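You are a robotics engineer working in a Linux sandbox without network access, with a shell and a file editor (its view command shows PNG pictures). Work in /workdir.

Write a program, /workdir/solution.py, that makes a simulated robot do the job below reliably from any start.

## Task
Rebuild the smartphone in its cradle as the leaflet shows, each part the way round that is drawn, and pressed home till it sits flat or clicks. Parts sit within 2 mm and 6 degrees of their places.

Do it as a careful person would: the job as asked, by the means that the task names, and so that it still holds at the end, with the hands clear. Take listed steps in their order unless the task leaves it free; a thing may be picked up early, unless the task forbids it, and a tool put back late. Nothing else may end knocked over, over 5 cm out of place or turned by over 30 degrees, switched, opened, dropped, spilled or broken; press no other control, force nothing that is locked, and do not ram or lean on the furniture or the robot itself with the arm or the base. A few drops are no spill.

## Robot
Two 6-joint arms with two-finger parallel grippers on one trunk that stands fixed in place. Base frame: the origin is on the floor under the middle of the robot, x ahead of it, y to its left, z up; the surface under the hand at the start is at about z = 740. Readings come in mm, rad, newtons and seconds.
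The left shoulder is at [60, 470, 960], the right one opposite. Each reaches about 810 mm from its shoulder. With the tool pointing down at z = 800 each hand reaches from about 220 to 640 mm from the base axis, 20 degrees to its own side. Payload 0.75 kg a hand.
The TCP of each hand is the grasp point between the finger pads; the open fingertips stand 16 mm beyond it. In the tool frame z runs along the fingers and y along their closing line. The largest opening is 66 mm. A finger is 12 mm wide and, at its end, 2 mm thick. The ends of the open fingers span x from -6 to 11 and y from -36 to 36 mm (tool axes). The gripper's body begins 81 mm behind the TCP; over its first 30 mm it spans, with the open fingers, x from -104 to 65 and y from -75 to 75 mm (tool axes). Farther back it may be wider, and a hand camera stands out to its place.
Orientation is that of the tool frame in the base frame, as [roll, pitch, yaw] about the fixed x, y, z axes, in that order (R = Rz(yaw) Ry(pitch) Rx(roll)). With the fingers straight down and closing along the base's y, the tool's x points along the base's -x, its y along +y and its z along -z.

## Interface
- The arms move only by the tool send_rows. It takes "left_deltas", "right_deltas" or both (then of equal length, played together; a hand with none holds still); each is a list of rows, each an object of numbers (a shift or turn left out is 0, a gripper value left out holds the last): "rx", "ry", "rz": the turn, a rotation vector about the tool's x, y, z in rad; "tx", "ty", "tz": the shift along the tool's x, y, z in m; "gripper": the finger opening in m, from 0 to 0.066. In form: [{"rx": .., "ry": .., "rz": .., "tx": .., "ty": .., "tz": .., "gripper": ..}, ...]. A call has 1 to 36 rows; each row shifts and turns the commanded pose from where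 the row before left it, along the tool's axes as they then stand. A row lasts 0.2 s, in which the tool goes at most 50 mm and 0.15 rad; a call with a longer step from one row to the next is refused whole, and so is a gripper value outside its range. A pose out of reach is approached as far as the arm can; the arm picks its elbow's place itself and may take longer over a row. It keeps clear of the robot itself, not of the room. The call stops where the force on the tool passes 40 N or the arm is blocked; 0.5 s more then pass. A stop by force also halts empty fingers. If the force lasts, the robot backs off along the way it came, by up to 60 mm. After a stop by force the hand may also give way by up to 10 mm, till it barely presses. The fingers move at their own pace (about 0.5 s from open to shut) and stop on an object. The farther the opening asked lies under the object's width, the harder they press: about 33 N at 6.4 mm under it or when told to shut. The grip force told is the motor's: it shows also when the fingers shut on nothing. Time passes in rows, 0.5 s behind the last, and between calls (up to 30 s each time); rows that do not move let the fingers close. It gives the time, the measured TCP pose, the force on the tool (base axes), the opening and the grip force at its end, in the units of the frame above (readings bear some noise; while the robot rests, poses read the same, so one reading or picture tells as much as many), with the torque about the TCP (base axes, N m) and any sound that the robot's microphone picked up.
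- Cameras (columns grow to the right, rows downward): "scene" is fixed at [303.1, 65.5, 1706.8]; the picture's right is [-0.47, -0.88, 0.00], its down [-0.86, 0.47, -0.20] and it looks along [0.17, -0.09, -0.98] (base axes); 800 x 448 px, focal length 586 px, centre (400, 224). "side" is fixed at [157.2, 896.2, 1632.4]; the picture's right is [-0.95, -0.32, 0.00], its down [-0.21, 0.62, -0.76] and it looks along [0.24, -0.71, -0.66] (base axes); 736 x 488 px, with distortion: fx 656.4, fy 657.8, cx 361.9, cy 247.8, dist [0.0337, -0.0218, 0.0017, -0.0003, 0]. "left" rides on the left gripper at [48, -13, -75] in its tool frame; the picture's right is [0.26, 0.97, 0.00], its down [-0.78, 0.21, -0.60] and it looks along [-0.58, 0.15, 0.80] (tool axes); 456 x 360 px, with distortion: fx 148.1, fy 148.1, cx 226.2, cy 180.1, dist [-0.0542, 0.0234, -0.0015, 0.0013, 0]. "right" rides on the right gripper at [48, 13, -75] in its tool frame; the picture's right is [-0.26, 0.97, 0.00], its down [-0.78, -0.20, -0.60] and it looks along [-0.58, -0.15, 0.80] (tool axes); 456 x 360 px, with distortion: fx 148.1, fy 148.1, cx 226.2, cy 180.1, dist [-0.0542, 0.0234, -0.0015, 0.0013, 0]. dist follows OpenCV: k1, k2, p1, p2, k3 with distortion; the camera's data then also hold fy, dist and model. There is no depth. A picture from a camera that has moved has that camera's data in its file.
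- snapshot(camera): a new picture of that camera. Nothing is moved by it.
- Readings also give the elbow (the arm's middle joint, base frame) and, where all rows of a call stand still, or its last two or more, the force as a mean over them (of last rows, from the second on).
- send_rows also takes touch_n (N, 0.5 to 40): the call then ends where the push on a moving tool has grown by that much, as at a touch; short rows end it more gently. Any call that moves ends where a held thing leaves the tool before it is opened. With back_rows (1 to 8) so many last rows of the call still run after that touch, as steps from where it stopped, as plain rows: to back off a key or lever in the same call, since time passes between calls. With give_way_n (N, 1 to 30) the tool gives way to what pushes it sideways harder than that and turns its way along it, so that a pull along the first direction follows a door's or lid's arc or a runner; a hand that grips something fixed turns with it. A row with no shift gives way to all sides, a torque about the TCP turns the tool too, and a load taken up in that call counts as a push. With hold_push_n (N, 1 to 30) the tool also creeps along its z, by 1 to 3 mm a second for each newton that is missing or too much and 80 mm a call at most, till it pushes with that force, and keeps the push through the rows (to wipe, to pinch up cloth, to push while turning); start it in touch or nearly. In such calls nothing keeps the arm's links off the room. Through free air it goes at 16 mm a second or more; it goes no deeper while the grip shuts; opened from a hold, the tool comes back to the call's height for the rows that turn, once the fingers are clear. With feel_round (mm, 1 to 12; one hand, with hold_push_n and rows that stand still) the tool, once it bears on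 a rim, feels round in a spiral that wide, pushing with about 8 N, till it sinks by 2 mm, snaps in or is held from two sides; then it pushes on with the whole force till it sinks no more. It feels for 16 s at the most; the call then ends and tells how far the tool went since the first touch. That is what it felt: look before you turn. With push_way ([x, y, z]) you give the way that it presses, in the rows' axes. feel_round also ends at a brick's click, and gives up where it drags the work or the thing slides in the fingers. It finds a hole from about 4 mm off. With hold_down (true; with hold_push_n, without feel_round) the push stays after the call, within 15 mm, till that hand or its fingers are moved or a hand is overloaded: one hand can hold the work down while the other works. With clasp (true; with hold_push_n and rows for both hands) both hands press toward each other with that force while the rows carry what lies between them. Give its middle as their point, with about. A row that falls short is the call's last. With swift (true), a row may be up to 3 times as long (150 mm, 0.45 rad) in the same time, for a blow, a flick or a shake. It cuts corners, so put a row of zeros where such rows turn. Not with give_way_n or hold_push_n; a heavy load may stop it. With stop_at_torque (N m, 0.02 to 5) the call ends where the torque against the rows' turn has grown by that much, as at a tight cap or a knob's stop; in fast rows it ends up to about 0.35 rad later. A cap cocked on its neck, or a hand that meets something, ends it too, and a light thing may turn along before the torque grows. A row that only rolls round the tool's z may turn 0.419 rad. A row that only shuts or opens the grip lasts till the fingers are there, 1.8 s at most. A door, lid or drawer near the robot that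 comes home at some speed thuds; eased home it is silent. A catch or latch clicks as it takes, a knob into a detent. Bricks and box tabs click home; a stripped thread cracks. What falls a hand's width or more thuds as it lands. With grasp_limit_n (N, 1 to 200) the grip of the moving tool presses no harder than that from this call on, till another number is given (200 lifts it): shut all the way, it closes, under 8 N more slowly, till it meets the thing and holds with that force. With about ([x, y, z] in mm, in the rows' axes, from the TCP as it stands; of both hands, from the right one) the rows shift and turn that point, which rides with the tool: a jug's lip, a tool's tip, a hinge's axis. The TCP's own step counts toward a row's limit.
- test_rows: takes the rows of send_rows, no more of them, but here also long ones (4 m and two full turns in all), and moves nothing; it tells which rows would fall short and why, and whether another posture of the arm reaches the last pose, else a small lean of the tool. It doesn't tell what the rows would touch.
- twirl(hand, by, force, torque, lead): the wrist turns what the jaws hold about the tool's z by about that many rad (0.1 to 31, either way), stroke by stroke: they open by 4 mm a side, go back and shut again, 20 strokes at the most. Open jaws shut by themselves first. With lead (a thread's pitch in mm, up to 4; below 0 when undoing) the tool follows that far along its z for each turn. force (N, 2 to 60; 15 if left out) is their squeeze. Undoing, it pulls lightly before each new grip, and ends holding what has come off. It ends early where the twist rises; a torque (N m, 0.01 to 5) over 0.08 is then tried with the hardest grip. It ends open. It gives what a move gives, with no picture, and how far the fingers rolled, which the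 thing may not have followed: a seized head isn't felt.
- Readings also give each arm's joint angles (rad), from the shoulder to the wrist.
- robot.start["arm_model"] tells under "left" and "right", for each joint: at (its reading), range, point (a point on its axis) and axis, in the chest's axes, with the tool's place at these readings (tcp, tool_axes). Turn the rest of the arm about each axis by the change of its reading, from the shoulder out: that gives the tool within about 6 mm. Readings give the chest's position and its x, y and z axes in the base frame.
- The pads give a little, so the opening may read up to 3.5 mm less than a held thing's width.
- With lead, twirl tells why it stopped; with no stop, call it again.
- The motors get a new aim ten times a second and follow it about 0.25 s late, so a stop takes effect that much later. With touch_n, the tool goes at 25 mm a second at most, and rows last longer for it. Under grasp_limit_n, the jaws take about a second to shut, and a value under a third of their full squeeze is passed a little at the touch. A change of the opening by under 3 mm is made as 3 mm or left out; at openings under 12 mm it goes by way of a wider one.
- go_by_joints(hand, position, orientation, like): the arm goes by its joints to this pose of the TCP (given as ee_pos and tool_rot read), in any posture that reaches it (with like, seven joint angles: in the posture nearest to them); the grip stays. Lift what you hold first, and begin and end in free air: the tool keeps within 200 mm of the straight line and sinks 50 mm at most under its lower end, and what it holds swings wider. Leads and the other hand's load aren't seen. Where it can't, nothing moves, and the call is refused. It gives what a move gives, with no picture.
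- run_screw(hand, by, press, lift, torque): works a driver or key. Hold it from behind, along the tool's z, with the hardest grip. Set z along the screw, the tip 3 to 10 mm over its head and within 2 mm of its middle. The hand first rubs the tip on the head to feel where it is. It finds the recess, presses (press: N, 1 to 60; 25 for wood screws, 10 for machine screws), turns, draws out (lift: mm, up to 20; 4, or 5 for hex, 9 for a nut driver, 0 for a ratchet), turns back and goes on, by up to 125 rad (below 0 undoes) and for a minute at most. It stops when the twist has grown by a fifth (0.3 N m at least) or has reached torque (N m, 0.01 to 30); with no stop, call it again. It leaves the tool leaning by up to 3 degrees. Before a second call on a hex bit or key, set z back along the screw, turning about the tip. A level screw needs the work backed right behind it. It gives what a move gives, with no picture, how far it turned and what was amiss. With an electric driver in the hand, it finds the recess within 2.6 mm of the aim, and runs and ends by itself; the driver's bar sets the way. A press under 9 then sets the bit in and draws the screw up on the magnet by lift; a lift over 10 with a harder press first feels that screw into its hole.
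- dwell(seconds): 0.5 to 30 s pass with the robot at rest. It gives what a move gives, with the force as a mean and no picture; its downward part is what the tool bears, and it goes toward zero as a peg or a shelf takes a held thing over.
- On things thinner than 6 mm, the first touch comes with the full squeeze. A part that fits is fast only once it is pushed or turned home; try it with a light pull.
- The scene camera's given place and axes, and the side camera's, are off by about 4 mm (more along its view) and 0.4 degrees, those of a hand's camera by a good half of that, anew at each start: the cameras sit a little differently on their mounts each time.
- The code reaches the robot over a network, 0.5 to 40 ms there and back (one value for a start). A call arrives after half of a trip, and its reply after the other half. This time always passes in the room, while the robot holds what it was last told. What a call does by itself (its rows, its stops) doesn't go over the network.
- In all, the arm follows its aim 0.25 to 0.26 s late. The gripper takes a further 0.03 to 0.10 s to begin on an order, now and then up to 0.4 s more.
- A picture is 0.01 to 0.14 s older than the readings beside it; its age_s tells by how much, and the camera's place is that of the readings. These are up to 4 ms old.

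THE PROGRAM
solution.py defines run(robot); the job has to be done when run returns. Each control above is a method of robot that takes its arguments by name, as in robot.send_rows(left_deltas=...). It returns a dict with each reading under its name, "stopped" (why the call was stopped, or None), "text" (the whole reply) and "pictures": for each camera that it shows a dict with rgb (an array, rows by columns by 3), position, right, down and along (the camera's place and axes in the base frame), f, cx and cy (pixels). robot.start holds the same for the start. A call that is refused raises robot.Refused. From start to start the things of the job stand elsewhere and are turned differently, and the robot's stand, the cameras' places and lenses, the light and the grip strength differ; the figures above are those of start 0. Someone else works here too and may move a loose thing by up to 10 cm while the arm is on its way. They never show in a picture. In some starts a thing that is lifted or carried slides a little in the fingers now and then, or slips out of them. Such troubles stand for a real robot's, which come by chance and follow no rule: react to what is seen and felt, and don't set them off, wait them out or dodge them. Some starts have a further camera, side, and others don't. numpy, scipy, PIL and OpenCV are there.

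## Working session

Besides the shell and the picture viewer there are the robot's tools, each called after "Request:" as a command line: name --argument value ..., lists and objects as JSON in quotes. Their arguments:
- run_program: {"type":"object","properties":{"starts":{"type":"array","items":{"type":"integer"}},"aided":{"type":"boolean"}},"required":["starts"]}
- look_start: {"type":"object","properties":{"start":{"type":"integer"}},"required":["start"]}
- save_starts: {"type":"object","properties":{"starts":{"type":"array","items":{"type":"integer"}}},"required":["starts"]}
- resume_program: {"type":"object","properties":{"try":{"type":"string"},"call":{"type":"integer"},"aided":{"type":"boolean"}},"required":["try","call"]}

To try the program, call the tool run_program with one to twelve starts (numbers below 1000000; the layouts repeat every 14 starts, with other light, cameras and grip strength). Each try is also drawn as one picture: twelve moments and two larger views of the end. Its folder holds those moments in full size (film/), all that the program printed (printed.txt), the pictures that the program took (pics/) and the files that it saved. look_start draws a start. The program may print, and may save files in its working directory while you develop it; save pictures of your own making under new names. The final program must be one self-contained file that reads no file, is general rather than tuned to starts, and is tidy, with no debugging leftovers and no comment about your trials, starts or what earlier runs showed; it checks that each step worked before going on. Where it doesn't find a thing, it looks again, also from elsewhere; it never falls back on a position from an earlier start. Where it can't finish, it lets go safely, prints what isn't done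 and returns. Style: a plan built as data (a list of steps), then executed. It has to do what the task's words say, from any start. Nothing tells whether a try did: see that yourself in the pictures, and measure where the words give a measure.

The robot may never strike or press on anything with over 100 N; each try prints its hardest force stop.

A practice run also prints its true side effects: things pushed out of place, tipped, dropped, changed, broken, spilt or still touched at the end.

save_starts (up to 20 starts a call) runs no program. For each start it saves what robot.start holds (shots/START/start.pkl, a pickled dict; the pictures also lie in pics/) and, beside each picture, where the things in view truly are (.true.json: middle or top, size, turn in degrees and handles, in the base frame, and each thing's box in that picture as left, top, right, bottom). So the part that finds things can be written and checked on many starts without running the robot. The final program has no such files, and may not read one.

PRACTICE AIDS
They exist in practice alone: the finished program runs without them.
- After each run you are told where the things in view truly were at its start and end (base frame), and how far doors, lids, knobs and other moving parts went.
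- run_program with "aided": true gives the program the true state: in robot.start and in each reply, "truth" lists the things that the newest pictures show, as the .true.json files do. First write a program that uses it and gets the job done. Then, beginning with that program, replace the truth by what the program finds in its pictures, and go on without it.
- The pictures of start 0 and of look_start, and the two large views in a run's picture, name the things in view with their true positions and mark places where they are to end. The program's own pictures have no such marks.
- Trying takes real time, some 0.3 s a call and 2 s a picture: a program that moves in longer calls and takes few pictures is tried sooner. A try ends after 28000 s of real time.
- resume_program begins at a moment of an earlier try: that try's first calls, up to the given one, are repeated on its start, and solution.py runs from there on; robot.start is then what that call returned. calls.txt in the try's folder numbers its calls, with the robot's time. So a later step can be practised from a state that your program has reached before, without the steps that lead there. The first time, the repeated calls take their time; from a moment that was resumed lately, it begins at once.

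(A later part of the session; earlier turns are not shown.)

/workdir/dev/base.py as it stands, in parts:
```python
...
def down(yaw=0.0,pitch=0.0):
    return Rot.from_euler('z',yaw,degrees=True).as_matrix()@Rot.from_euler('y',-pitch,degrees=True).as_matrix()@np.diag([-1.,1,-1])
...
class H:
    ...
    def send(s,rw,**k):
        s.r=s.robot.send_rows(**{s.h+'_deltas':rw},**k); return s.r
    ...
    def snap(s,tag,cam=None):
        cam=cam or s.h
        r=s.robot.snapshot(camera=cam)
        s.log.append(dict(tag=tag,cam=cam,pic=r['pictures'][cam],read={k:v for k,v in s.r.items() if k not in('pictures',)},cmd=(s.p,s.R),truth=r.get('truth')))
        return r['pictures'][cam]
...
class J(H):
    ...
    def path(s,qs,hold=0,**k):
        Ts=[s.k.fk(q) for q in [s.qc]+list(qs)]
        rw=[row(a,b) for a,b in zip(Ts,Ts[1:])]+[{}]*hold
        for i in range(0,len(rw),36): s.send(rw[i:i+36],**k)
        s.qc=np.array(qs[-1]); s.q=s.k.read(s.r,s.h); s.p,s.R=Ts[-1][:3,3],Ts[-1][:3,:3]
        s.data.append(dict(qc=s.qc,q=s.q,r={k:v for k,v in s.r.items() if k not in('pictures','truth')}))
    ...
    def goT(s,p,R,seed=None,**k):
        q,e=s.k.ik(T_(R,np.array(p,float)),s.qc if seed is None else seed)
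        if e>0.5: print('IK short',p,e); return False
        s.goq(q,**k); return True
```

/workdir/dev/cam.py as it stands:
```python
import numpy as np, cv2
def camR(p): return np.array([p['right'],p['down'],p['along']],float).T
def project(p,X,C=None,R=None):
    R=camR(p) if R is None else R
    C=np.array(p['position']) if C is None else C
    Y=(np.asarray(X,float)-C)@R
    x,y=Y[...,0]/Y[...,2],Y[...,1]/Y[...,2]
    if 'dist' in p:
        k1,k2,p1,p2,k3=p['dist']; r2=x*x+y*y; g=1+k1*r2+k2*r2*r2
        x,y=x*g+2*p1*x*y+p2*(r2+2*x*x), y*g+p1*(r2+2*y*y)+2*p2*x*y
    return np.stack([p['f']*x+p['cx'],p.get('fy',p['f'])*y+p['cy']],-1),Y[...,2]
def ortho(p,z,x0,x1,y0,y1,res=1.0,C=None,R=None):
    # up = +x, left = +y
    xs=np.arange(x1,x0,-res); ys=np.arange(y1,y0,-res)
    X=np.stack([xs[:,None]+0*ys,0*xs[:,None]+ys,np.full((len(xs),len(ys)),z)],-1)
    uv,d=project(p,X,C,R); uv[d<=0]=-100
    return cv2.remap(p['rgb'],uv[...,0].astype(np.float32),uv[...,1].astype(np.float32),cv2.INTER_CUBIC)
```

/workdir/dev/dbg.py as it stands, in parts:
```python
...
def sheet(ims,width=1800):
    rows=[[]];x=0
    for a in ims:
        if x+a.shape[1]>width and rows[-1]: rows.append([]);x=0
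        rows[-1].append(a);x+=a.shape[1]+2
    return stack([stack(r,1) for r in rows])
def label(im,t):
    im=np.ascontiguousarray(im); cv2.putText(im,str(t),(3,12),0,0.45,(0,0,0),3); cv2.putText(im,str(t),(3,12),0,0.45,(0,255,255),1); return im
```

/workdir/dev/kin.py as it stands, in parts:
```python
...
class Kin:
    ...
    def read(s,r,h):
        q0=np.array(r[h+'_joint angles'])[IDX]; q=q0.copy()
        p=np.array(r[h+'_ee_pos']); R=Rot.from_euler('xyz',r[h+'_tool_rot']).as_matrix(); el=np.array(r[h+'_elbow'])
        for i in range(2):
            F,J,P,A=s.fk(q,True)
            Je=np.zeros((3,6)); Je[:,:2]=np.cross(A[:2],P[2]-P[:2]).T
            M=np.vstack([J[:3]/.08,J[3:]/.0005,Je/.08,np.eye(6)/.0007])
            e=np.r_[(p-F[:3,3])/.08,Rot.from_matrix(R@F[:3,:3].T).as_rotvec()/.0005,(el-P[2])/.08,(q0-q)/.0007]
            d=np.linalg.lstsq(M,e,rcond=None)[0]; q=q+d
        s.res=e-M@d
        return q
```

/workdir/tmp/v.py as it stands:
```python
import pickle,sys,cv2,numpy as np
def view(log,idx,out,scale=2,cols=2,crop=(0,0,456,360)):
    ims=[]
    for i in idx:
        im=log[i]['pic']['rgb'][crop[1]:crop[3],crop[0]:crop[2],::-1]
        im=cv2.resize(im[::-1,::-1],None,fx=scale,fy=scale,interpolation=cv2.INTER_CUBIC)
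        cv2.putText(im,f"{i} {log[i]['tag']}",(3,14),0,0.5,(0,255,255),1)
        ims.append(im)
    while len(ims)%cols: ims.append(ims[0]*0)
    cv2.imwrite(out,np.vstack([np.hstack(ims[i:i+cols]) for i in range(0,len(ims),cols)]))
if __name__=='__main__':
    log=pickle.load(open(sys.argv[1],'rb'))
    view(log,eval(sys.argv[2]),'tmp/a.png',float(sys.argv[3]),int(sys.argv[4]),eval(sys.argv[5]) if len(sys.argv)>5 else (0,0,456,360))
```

View /workdir/tmp/a.png

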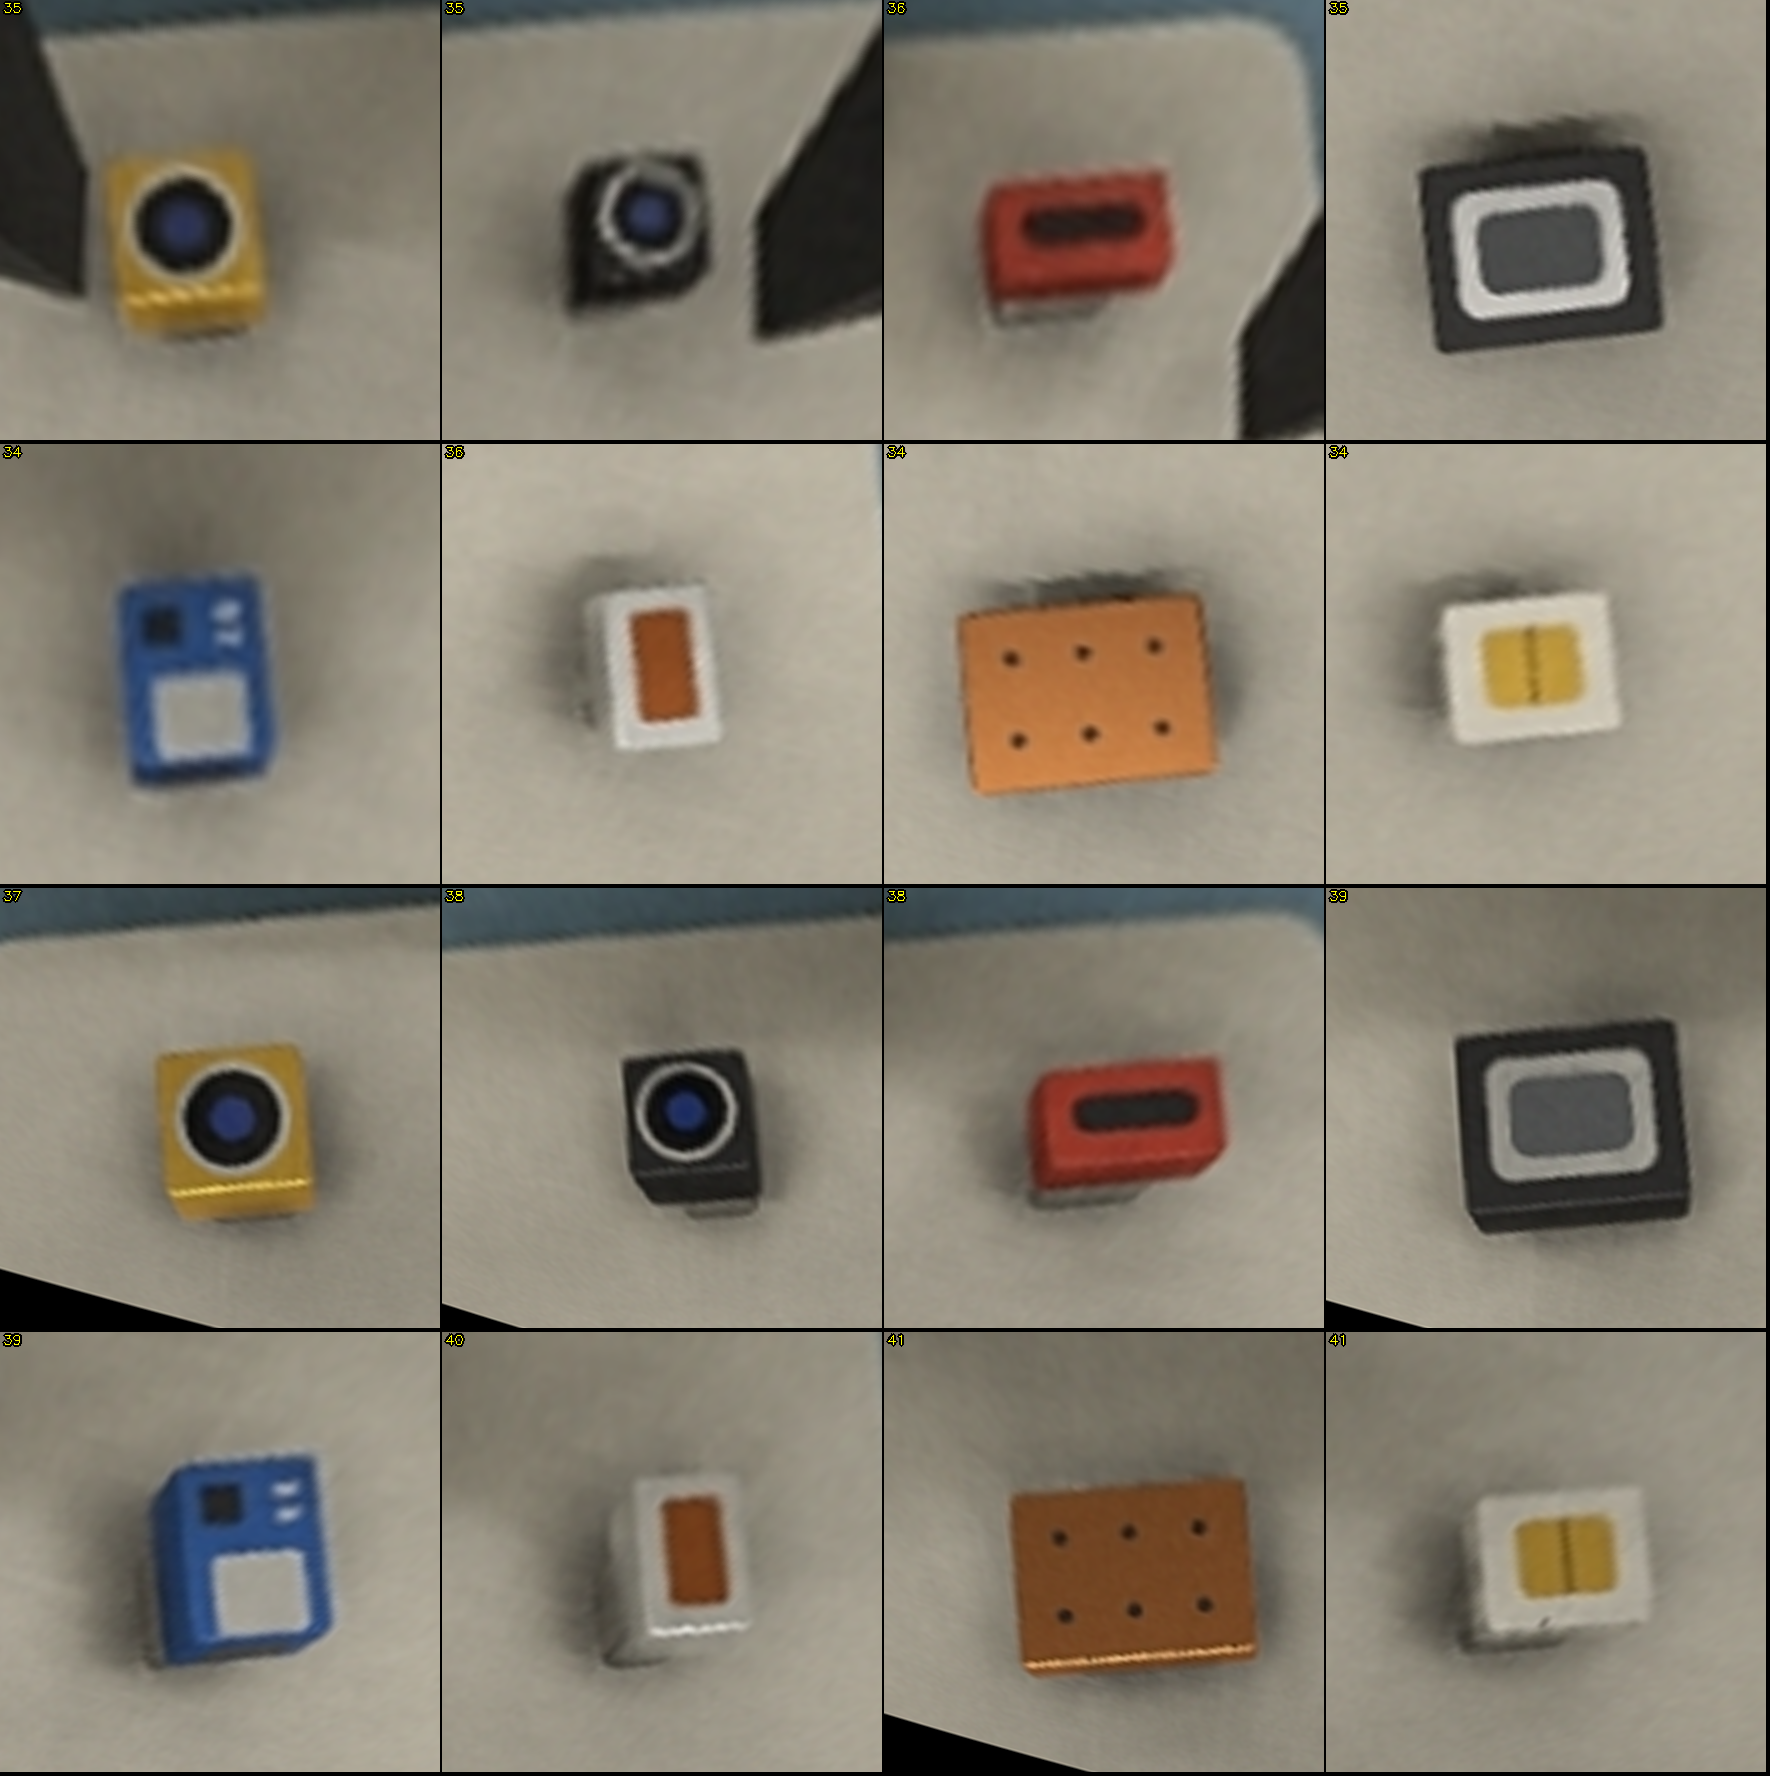

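View /workdir/tmp/b.png

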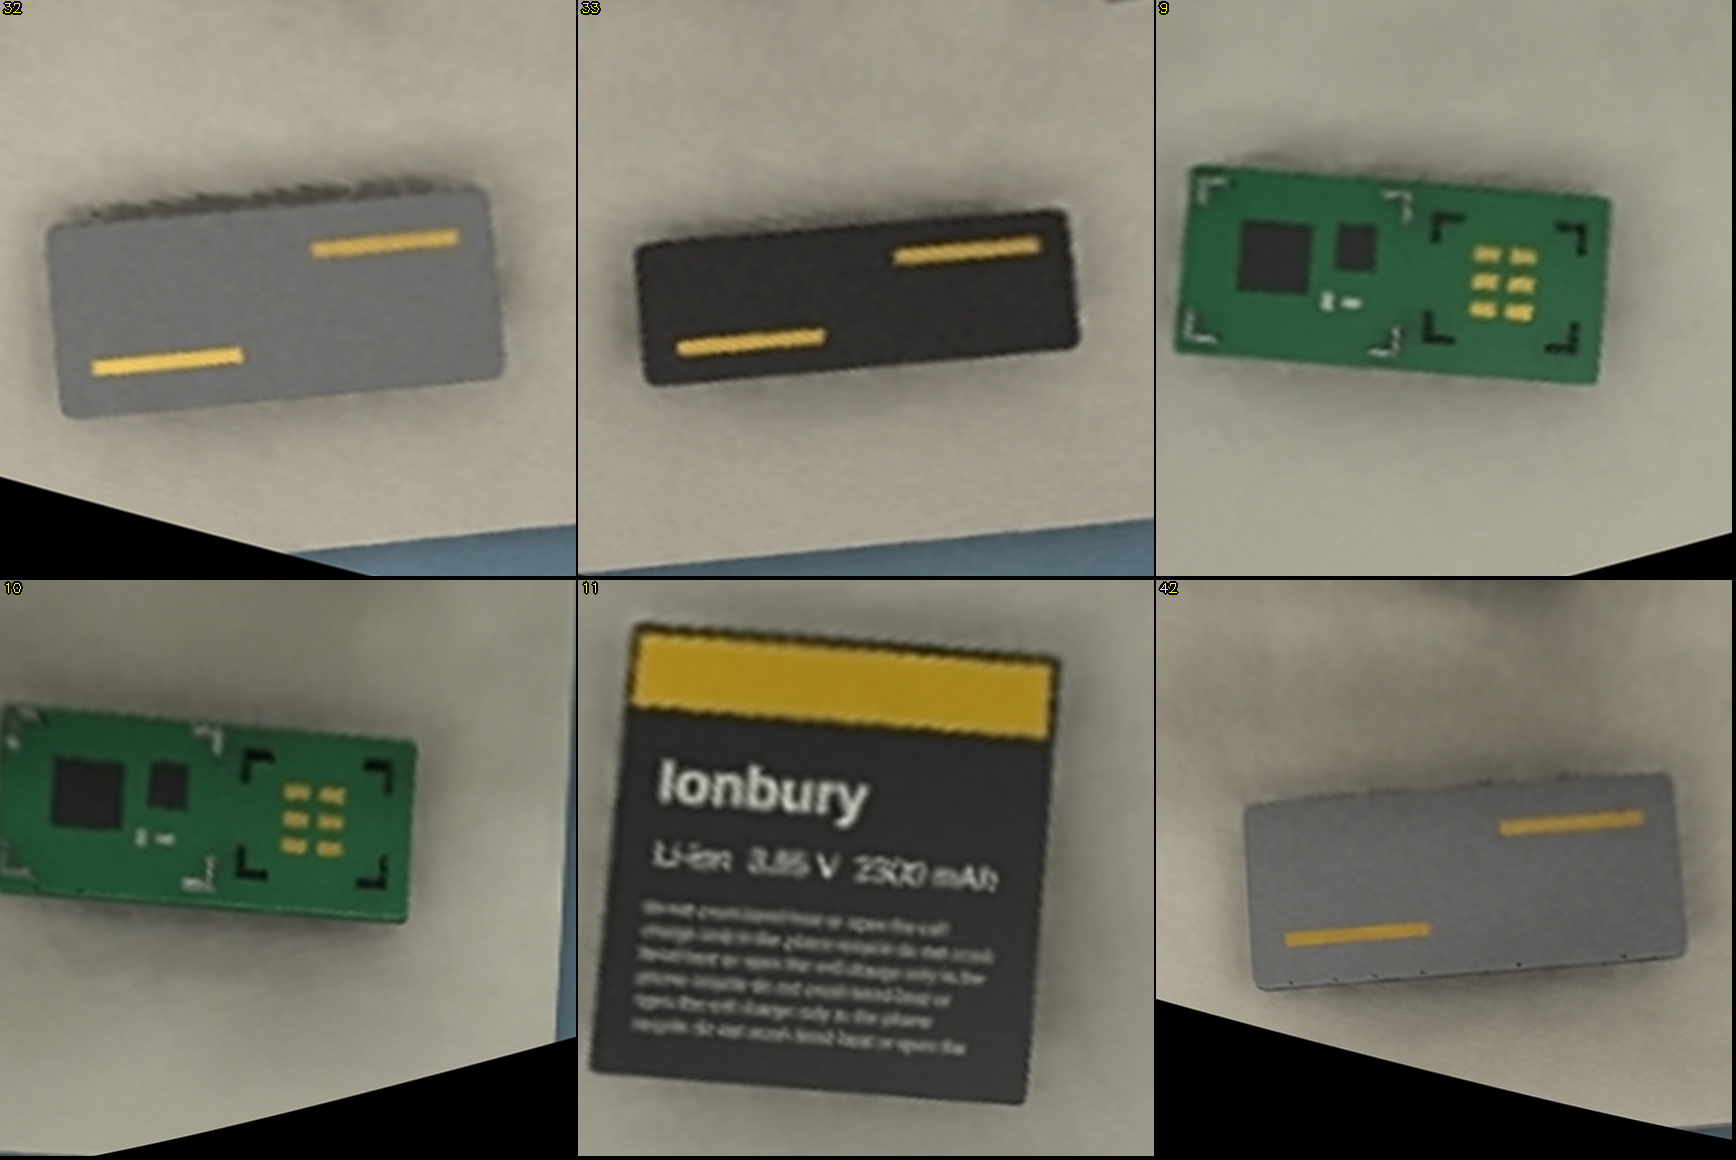

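```bash
cd /workdir; cat > tmp/o2.py <<'E'
import sys,pickle; sys.path.insert(0,'dev')
from cam import *; from dbg import *
ims=[]
for i in range(14):
    s=pickle.load(open(f'shots/{i}/start.pkl','rb'))
    ims.append(label(ortho(s['pictures']['scene'],750,290,710,-420,480,1.5)[...,::-1],i))
cv2.imwrite('tmp/a.png',sheet(ims,1810))
E
python3 tmp/o2.py
```

```text
(no output)
```

View /workdir/tmp/a.png

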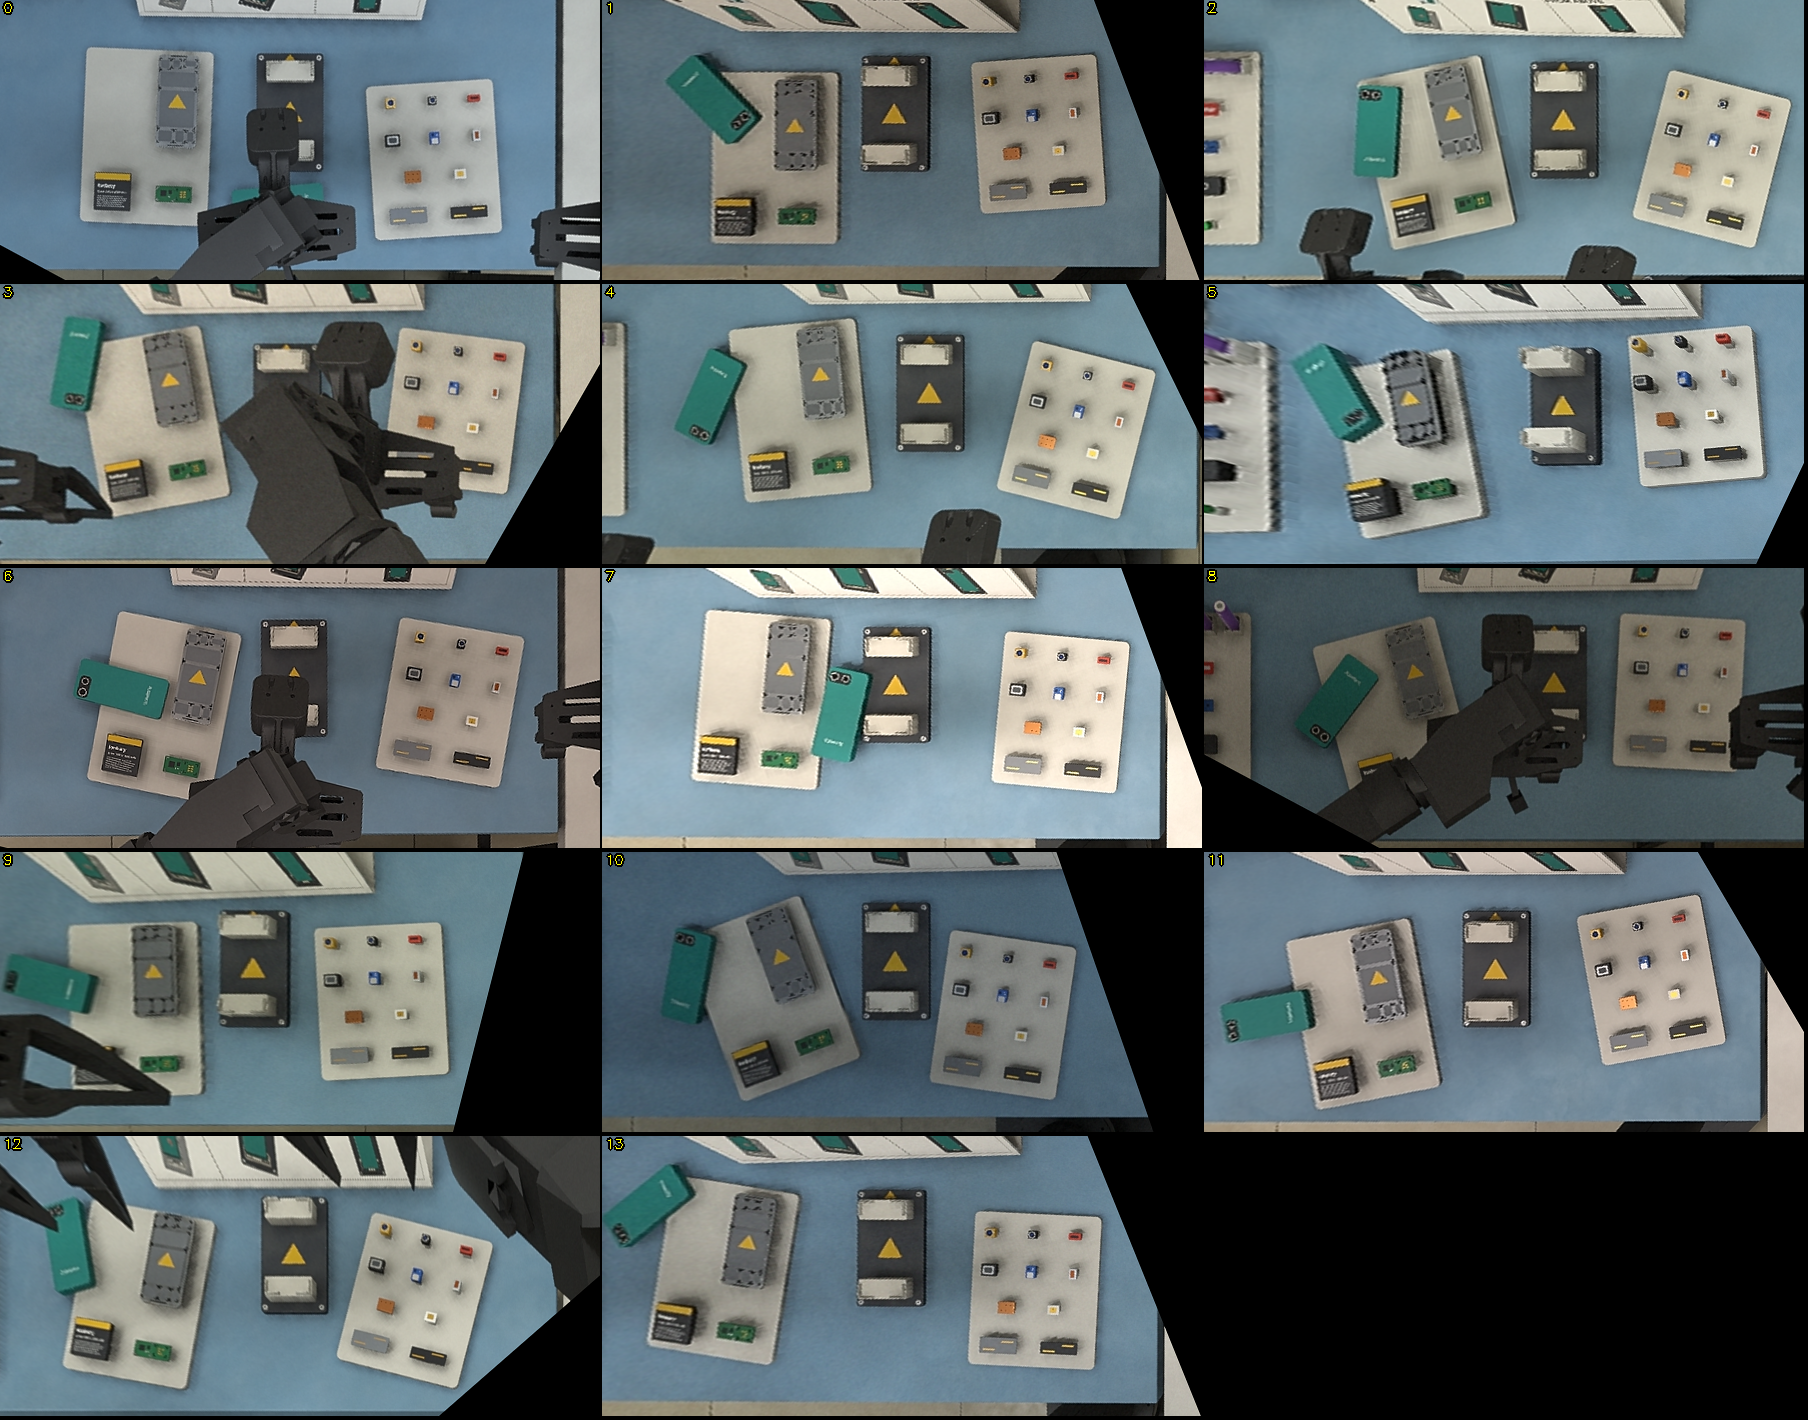

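```bash
cd /workdir; cat > tmp/o1.py <<'E'
import sys,pickle; sys.path.insert(0,'dev')
from cam import *; from dbg import *
L=pickle.load(open('runs/004_start14/log.pkl','rb'))
ims=[label(ortho(L[14]['pic'],749,355,445,-20,145,0.2)[...,::-1],14),label(ortho(L[13]['pic'],749,355,445,-20,145,0.2)[...,::-1],13)]
ims+=[label(ortho(L[i]['pic'],746,440,640,-15,105,0.22)[...,::-1],i) for i in (17,20)]
L=pickle.load(open('runs/008_start14/log.pkl','rb'))
ims+=[label(ortho(L[0]['pic'],746,440,640,-15,105,0.22)[...,::-1],0)]
cv2.imwrite('tmp/a.png',sheet(ims))
E
python3 tmp/o1.py; python3 tmp/v.py runs/004_start14/log.pkl "[19,20,21,22]" 2 2; cp tmp/a.png tmp/b.png; python3 tmp/o1.py
```

```text
(no output)
```

View /workdir/tmp/a.png

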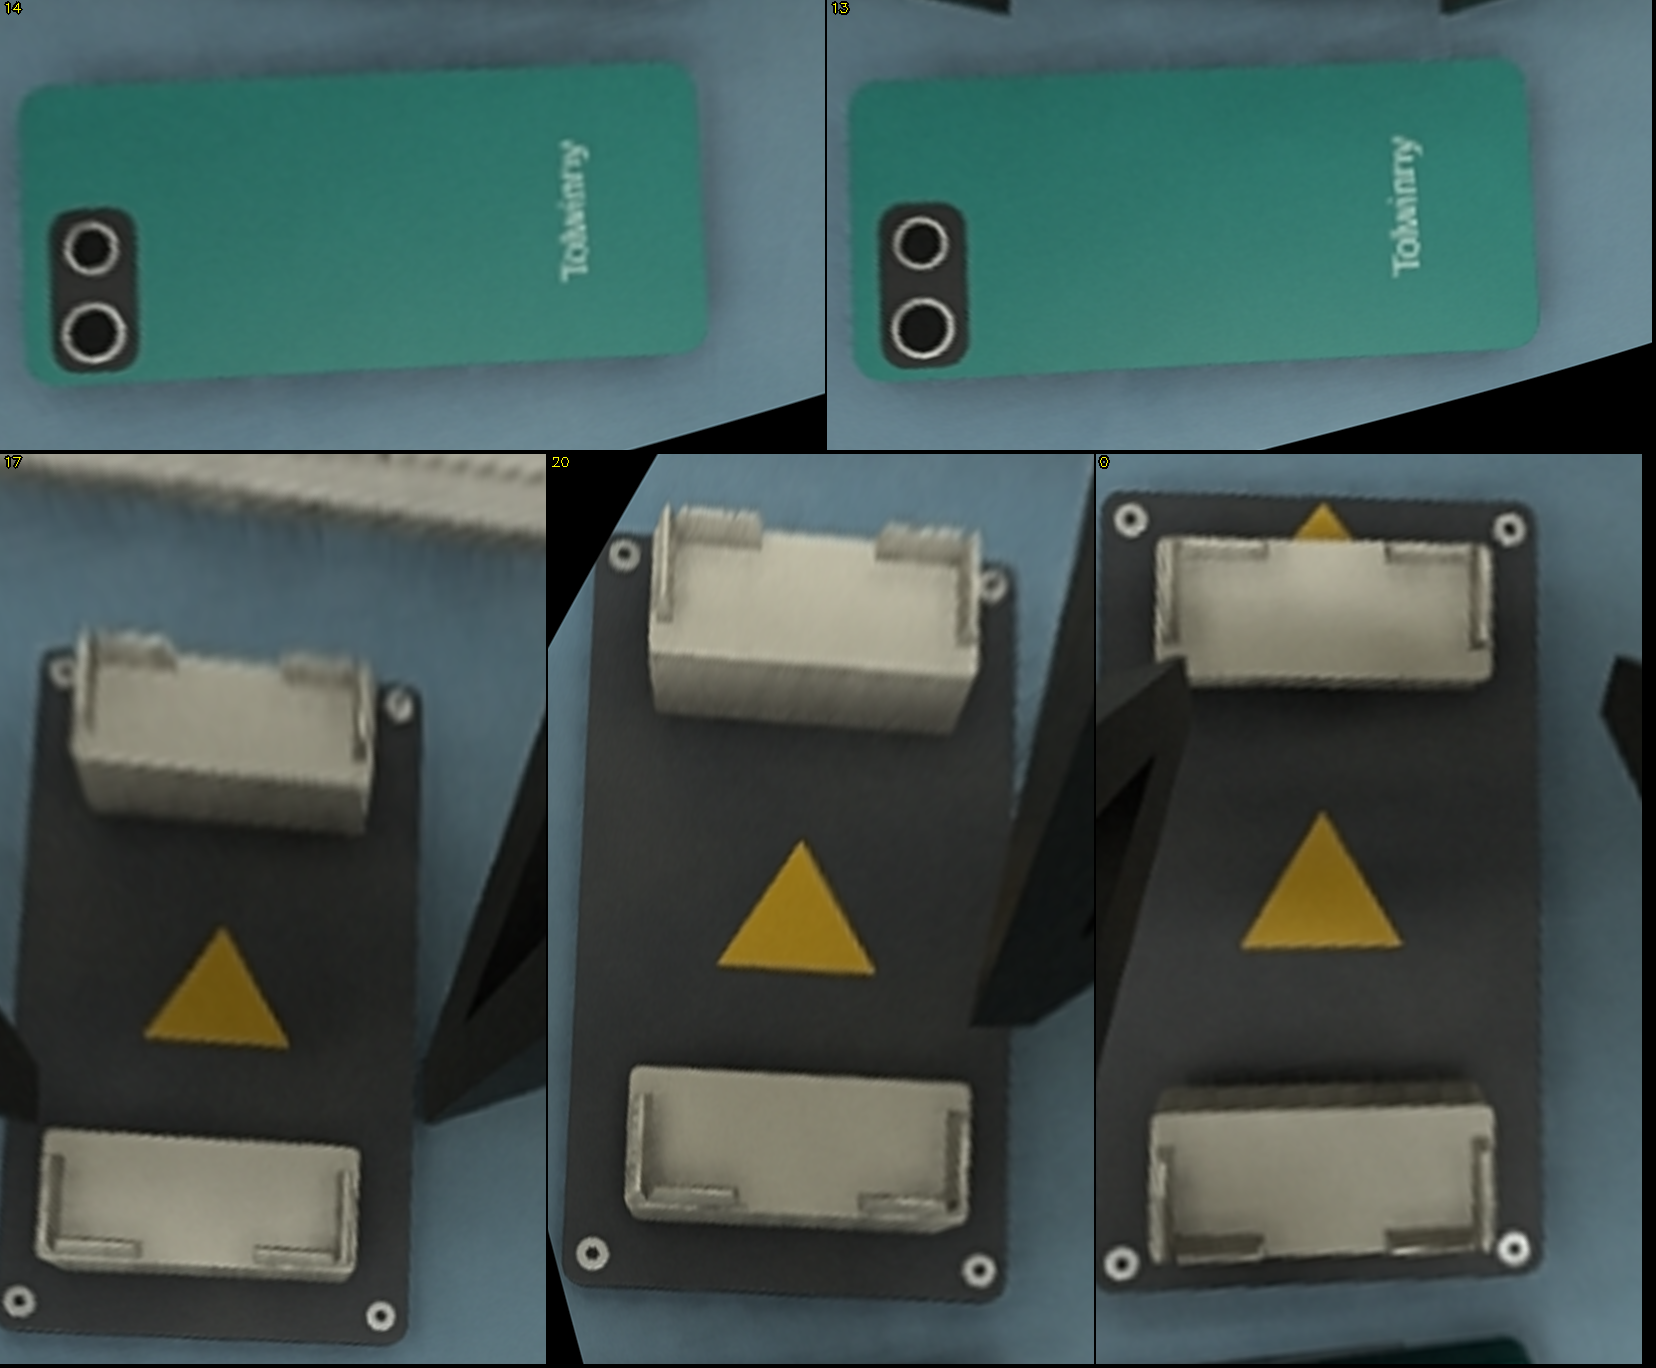

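View /workdir/tmp/b.png

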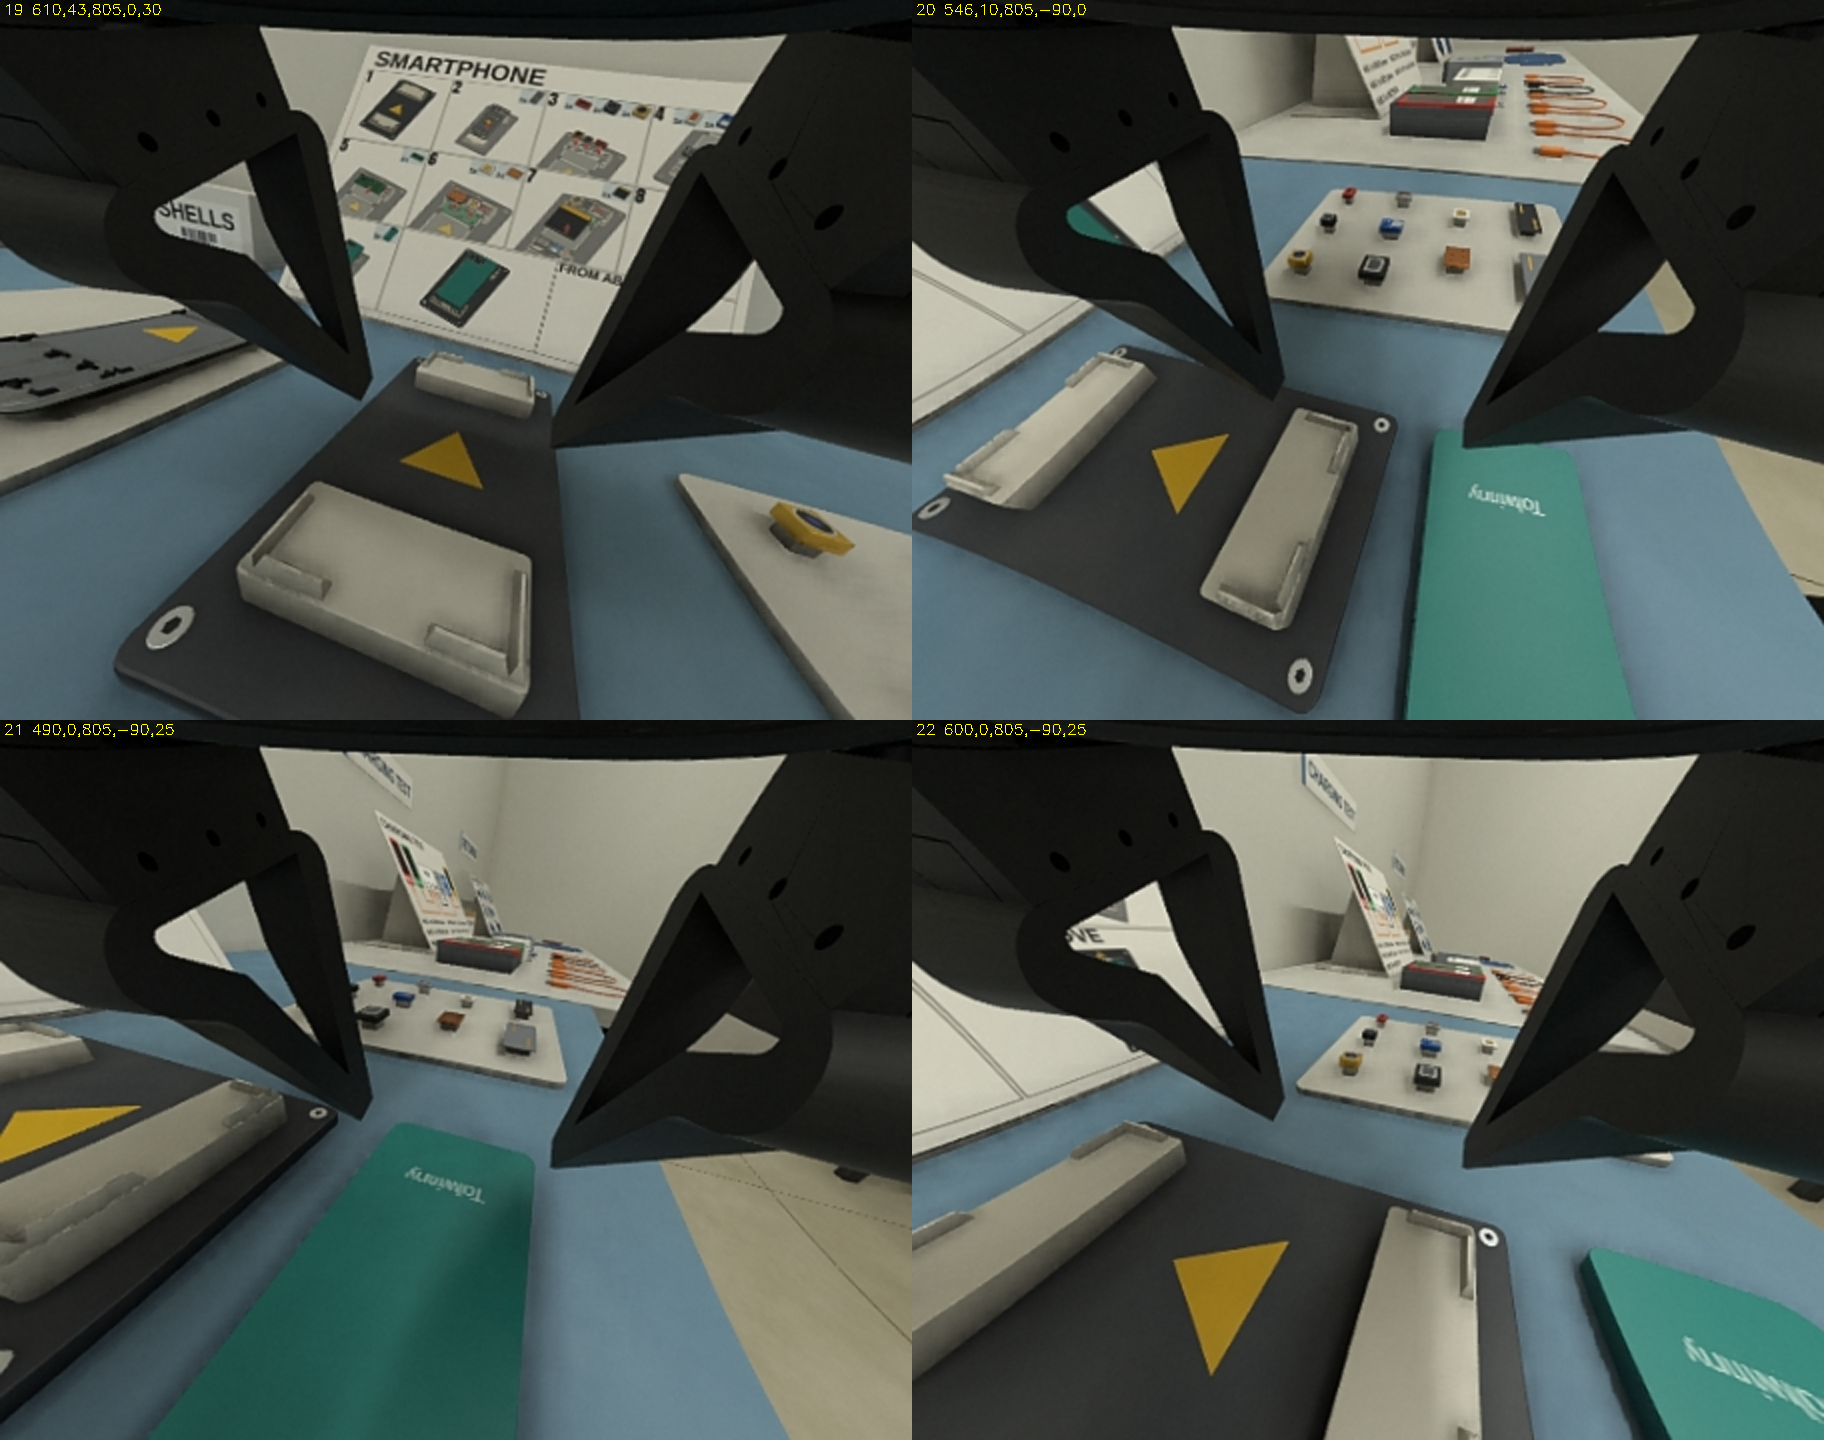

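```bash
cd /workdir; sed -i 's/M=np.vstack(\[J\[:3\]\/.08,J\[3:\]\/.0005,Je\/.08,/M=np.vstack([J[:3]\/.08,J[3:]\/.0005,Je\/8,/; s/(el-P\[2\])\/.08/(el-P[2])\/8/' dev/kin.py; grep -n "Je/8\|P\[2\])/8" dev/kin.py
cat > solution.py <<'E'
import sys; sys.path.insert(0,'/workdir/dev')
from base import *
def run(robot):
    L=J(robot,'left'); R=J(robot,'right')
    L.goT((520,305,860),down(0,0)); L.goT((520,305,800),down(0,0))
    R.goT((590,-240,860),down(0,10)); R.goT((590,-240,805),down(0,10))
    for w in (66,52,38,24,12,0,18,60):
        L.r=R.r=robot.send_rows(left_deltas=[{'gripper':w/1000},{},{}],right_deltas=[{'gripper':w/1000},{},{}])
        print(w,L.r['left_grip_width'],L.r['right_grip_width'],L.r['time_s'])
        L.snap(f'w{w}'); R.snap(f'w{w}')
    L.send([{'gripper':.066}]); R.send([{'gripper':.066}])
    for p,y,l in [((530,-200,830),-180,-30),((470,-170,800),-180,-30),((400,-170,800),-180,-20),((540,-130,800),-180,-30),((420,-60,810),-180,-10),((480,-40,810),-180,-35),((480,-20,820),90,35),((520,-170,800),90,0),((450,-170,800),-90,0)]:
        R.goT(R.p+(0,0,30),R.R)
        if R.goT(p,down(y,l)): R.snap(str((p,y,l)))
    R.goT((400,-280,900),down(0,0))
    L.goT((520,305,860),down(0,0))
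    for p,y,l in [((560,212,830),-180,-30),((600,212,800),-180,-35),((510,212,800),-180,-25),((420,220,795),-180,-25),((420,300,795),-180,-25),((400,60,800),-180,-25),((490,44,800),-180,-25),((540,44,810),-180,-35),((595,44,800),-180,-38),((490,44,800),90,-35),((540,44,800),90,-35),((500,44,800),-90,35)]:
        L.goT(L.p+(0,0,30),L.R)
        if L.goT(p,down(y,l)): L.snap(str((p,y,l)))
        if p[0] in(595,) or y==90: L.snap('scene','scene')
    pickle.dump(L.log+R.log,open('log.pkl','wb'))
E
```

```text
45:            M=np.vstack([J[:3]/.08,J[3:]/.0005,Je/8,np.eye(6)/.0007])
46:            e=np.r_[(p-F[:3,3])/.08,Rot.from_matrix(R@F[:3,:3].T).as_rotvec()/.0005,(el-P[2])/8,(q0-q)/.0007]
```

Request:
run_program --starts '[14]' --aided true

```text
start 14: the program ran to its end; ended at 65 s after 64 calls; force stops 0; side effects: none; picture: runs/009_start14/film.png
truly, at the start (base frame, mm): screen frame middle [553.0, 212.0, 756.0], turned -92.0 degrees; earpiece middle [559.0, -226.0, 755.0], turned -86.0 degrees; loudspeaker middle [496.0, -106.0, 756.0], turned -86.0 degrees; vibration unit middle [504.0, -230.0, 756.0], turned -86.0 degrees; main board middle [416.0, 217.0, 755.0], turned -92.0 degrees; flat battery pack middle [420.0, 307.0, 756.0], turned -92.0 degrees; main camera middle [551.0, -102.0, 756.0], turned -86.0 degrees; wide camera middle [555.0, -164.0, 756.0], turned -86.0 degrees; charging socket block middle [500.0, -168.0, 756.0], turned -86.0 degrees; chip shield middle [443.0, -137.0, 754.0], turned -86.0 degrees; card reader middle [447.0, -207.0, 754.0], turned -86.0 degrees; board cover middle [385.0, -131.0, 754.0], turned -86.0 degrees; speaker cover middle [391.0, -220.0, 754.0], turned -86.0 degrees;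 back cover middle [399.0, 62.0, 744.0], turned 5.0 degrees; module mat middle [470.0, -170.0, 746.0], turned -86.0 degrees; wide plug middle [355.0, -458.0, 744.0], turned -90.0 degrees
truly, at the end (base frame, mm): screen frame middle [553.0, 212.0, 756.0], turned -92.0 degrees; earpiece middle [559.0, -226.0, 755.0], turned -86.0 degrees; loudspeaker middle [496.0, -106.0, 756.0], turned -86.0 degrees; vibration unit middle [504.0, -230.0, 756.0], turned -86.0 degrees; main board middle [416.0, 217.0, 755.0], turned -92.0 degrees; flat battery pack middle [420.0, 307.0, 756.0], turned -92.0 degrees; main camera middle [551.0, -102.0, 756.0], turned -86.0 degrees; wide camera middle [555.0, -164.0, 756.0], turned -86.0 degrees; charging socket block middle [500.0, -168.0, 756.0], turned -86.0 degrees; chip shield middle [443.0, -137.0, 754.0], turned -86.0 degrees; card reader middle [447.0, -207.0, 754.0], turned -86.0 degrees; board cover middle [385.0, -131.0, 754.0], turned -86.0 degrees; speaker cover middle [391.0, -220.0, 754.0], turned -86.0 degrees; back cover middle [399.0, 62.0, 744.0], turned 5.0 degrees; module mat middle [470.0, -170.0, 746.0], turned -86.0 degrees; wide parts mat middle [503.0, 259.0, 746.0], turned -92.0 degrees
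66 66.0 66.0 9.8
52 52.1 52.1 11.2
38 37.9 37.9 12.7
24 24.0 24.0 14.1
12 12.0 12.0 15.4
0 0.0 0.0 16.7
18 18.0 18.0 18.1
60 60.0 59.8 19.4
IK short (530, -200, 830) 226.84212509305516
IK short (470, -170, 800) 289.14511245314594
IK short (400, -170, 800) 256.3881740152604
IK short (540, -130, 800) 237.59442332989386
IK short (420, -60, 810) 212.42580965636853
IK short (480, -40, 810) 291.42136029751737
IK short (450, -170, 800) 200.67860707903017
IK short (560, 212, 830) 204.1991426253893
IK short (600, 212, 800) 225.98763334102475
IK short (510, 212, 800) 214.06374275099503
IK short (420, 220, 795) 284.3078335349208
IK short (420, 300, 795) 275.1444807910173
IK short (400, 60, 800) 288.88829641990725
IK short (490, 44, 800) 238.29082847788564
IK short (540, 44, 810) 253.01399223689373
IK short [ 520.  305. 1130.] 6.9346337744504725
IK short (595, 44, 800) 227.11972983850248
IK short [ 520.  305. 1130.] 6.9346337744504725
```

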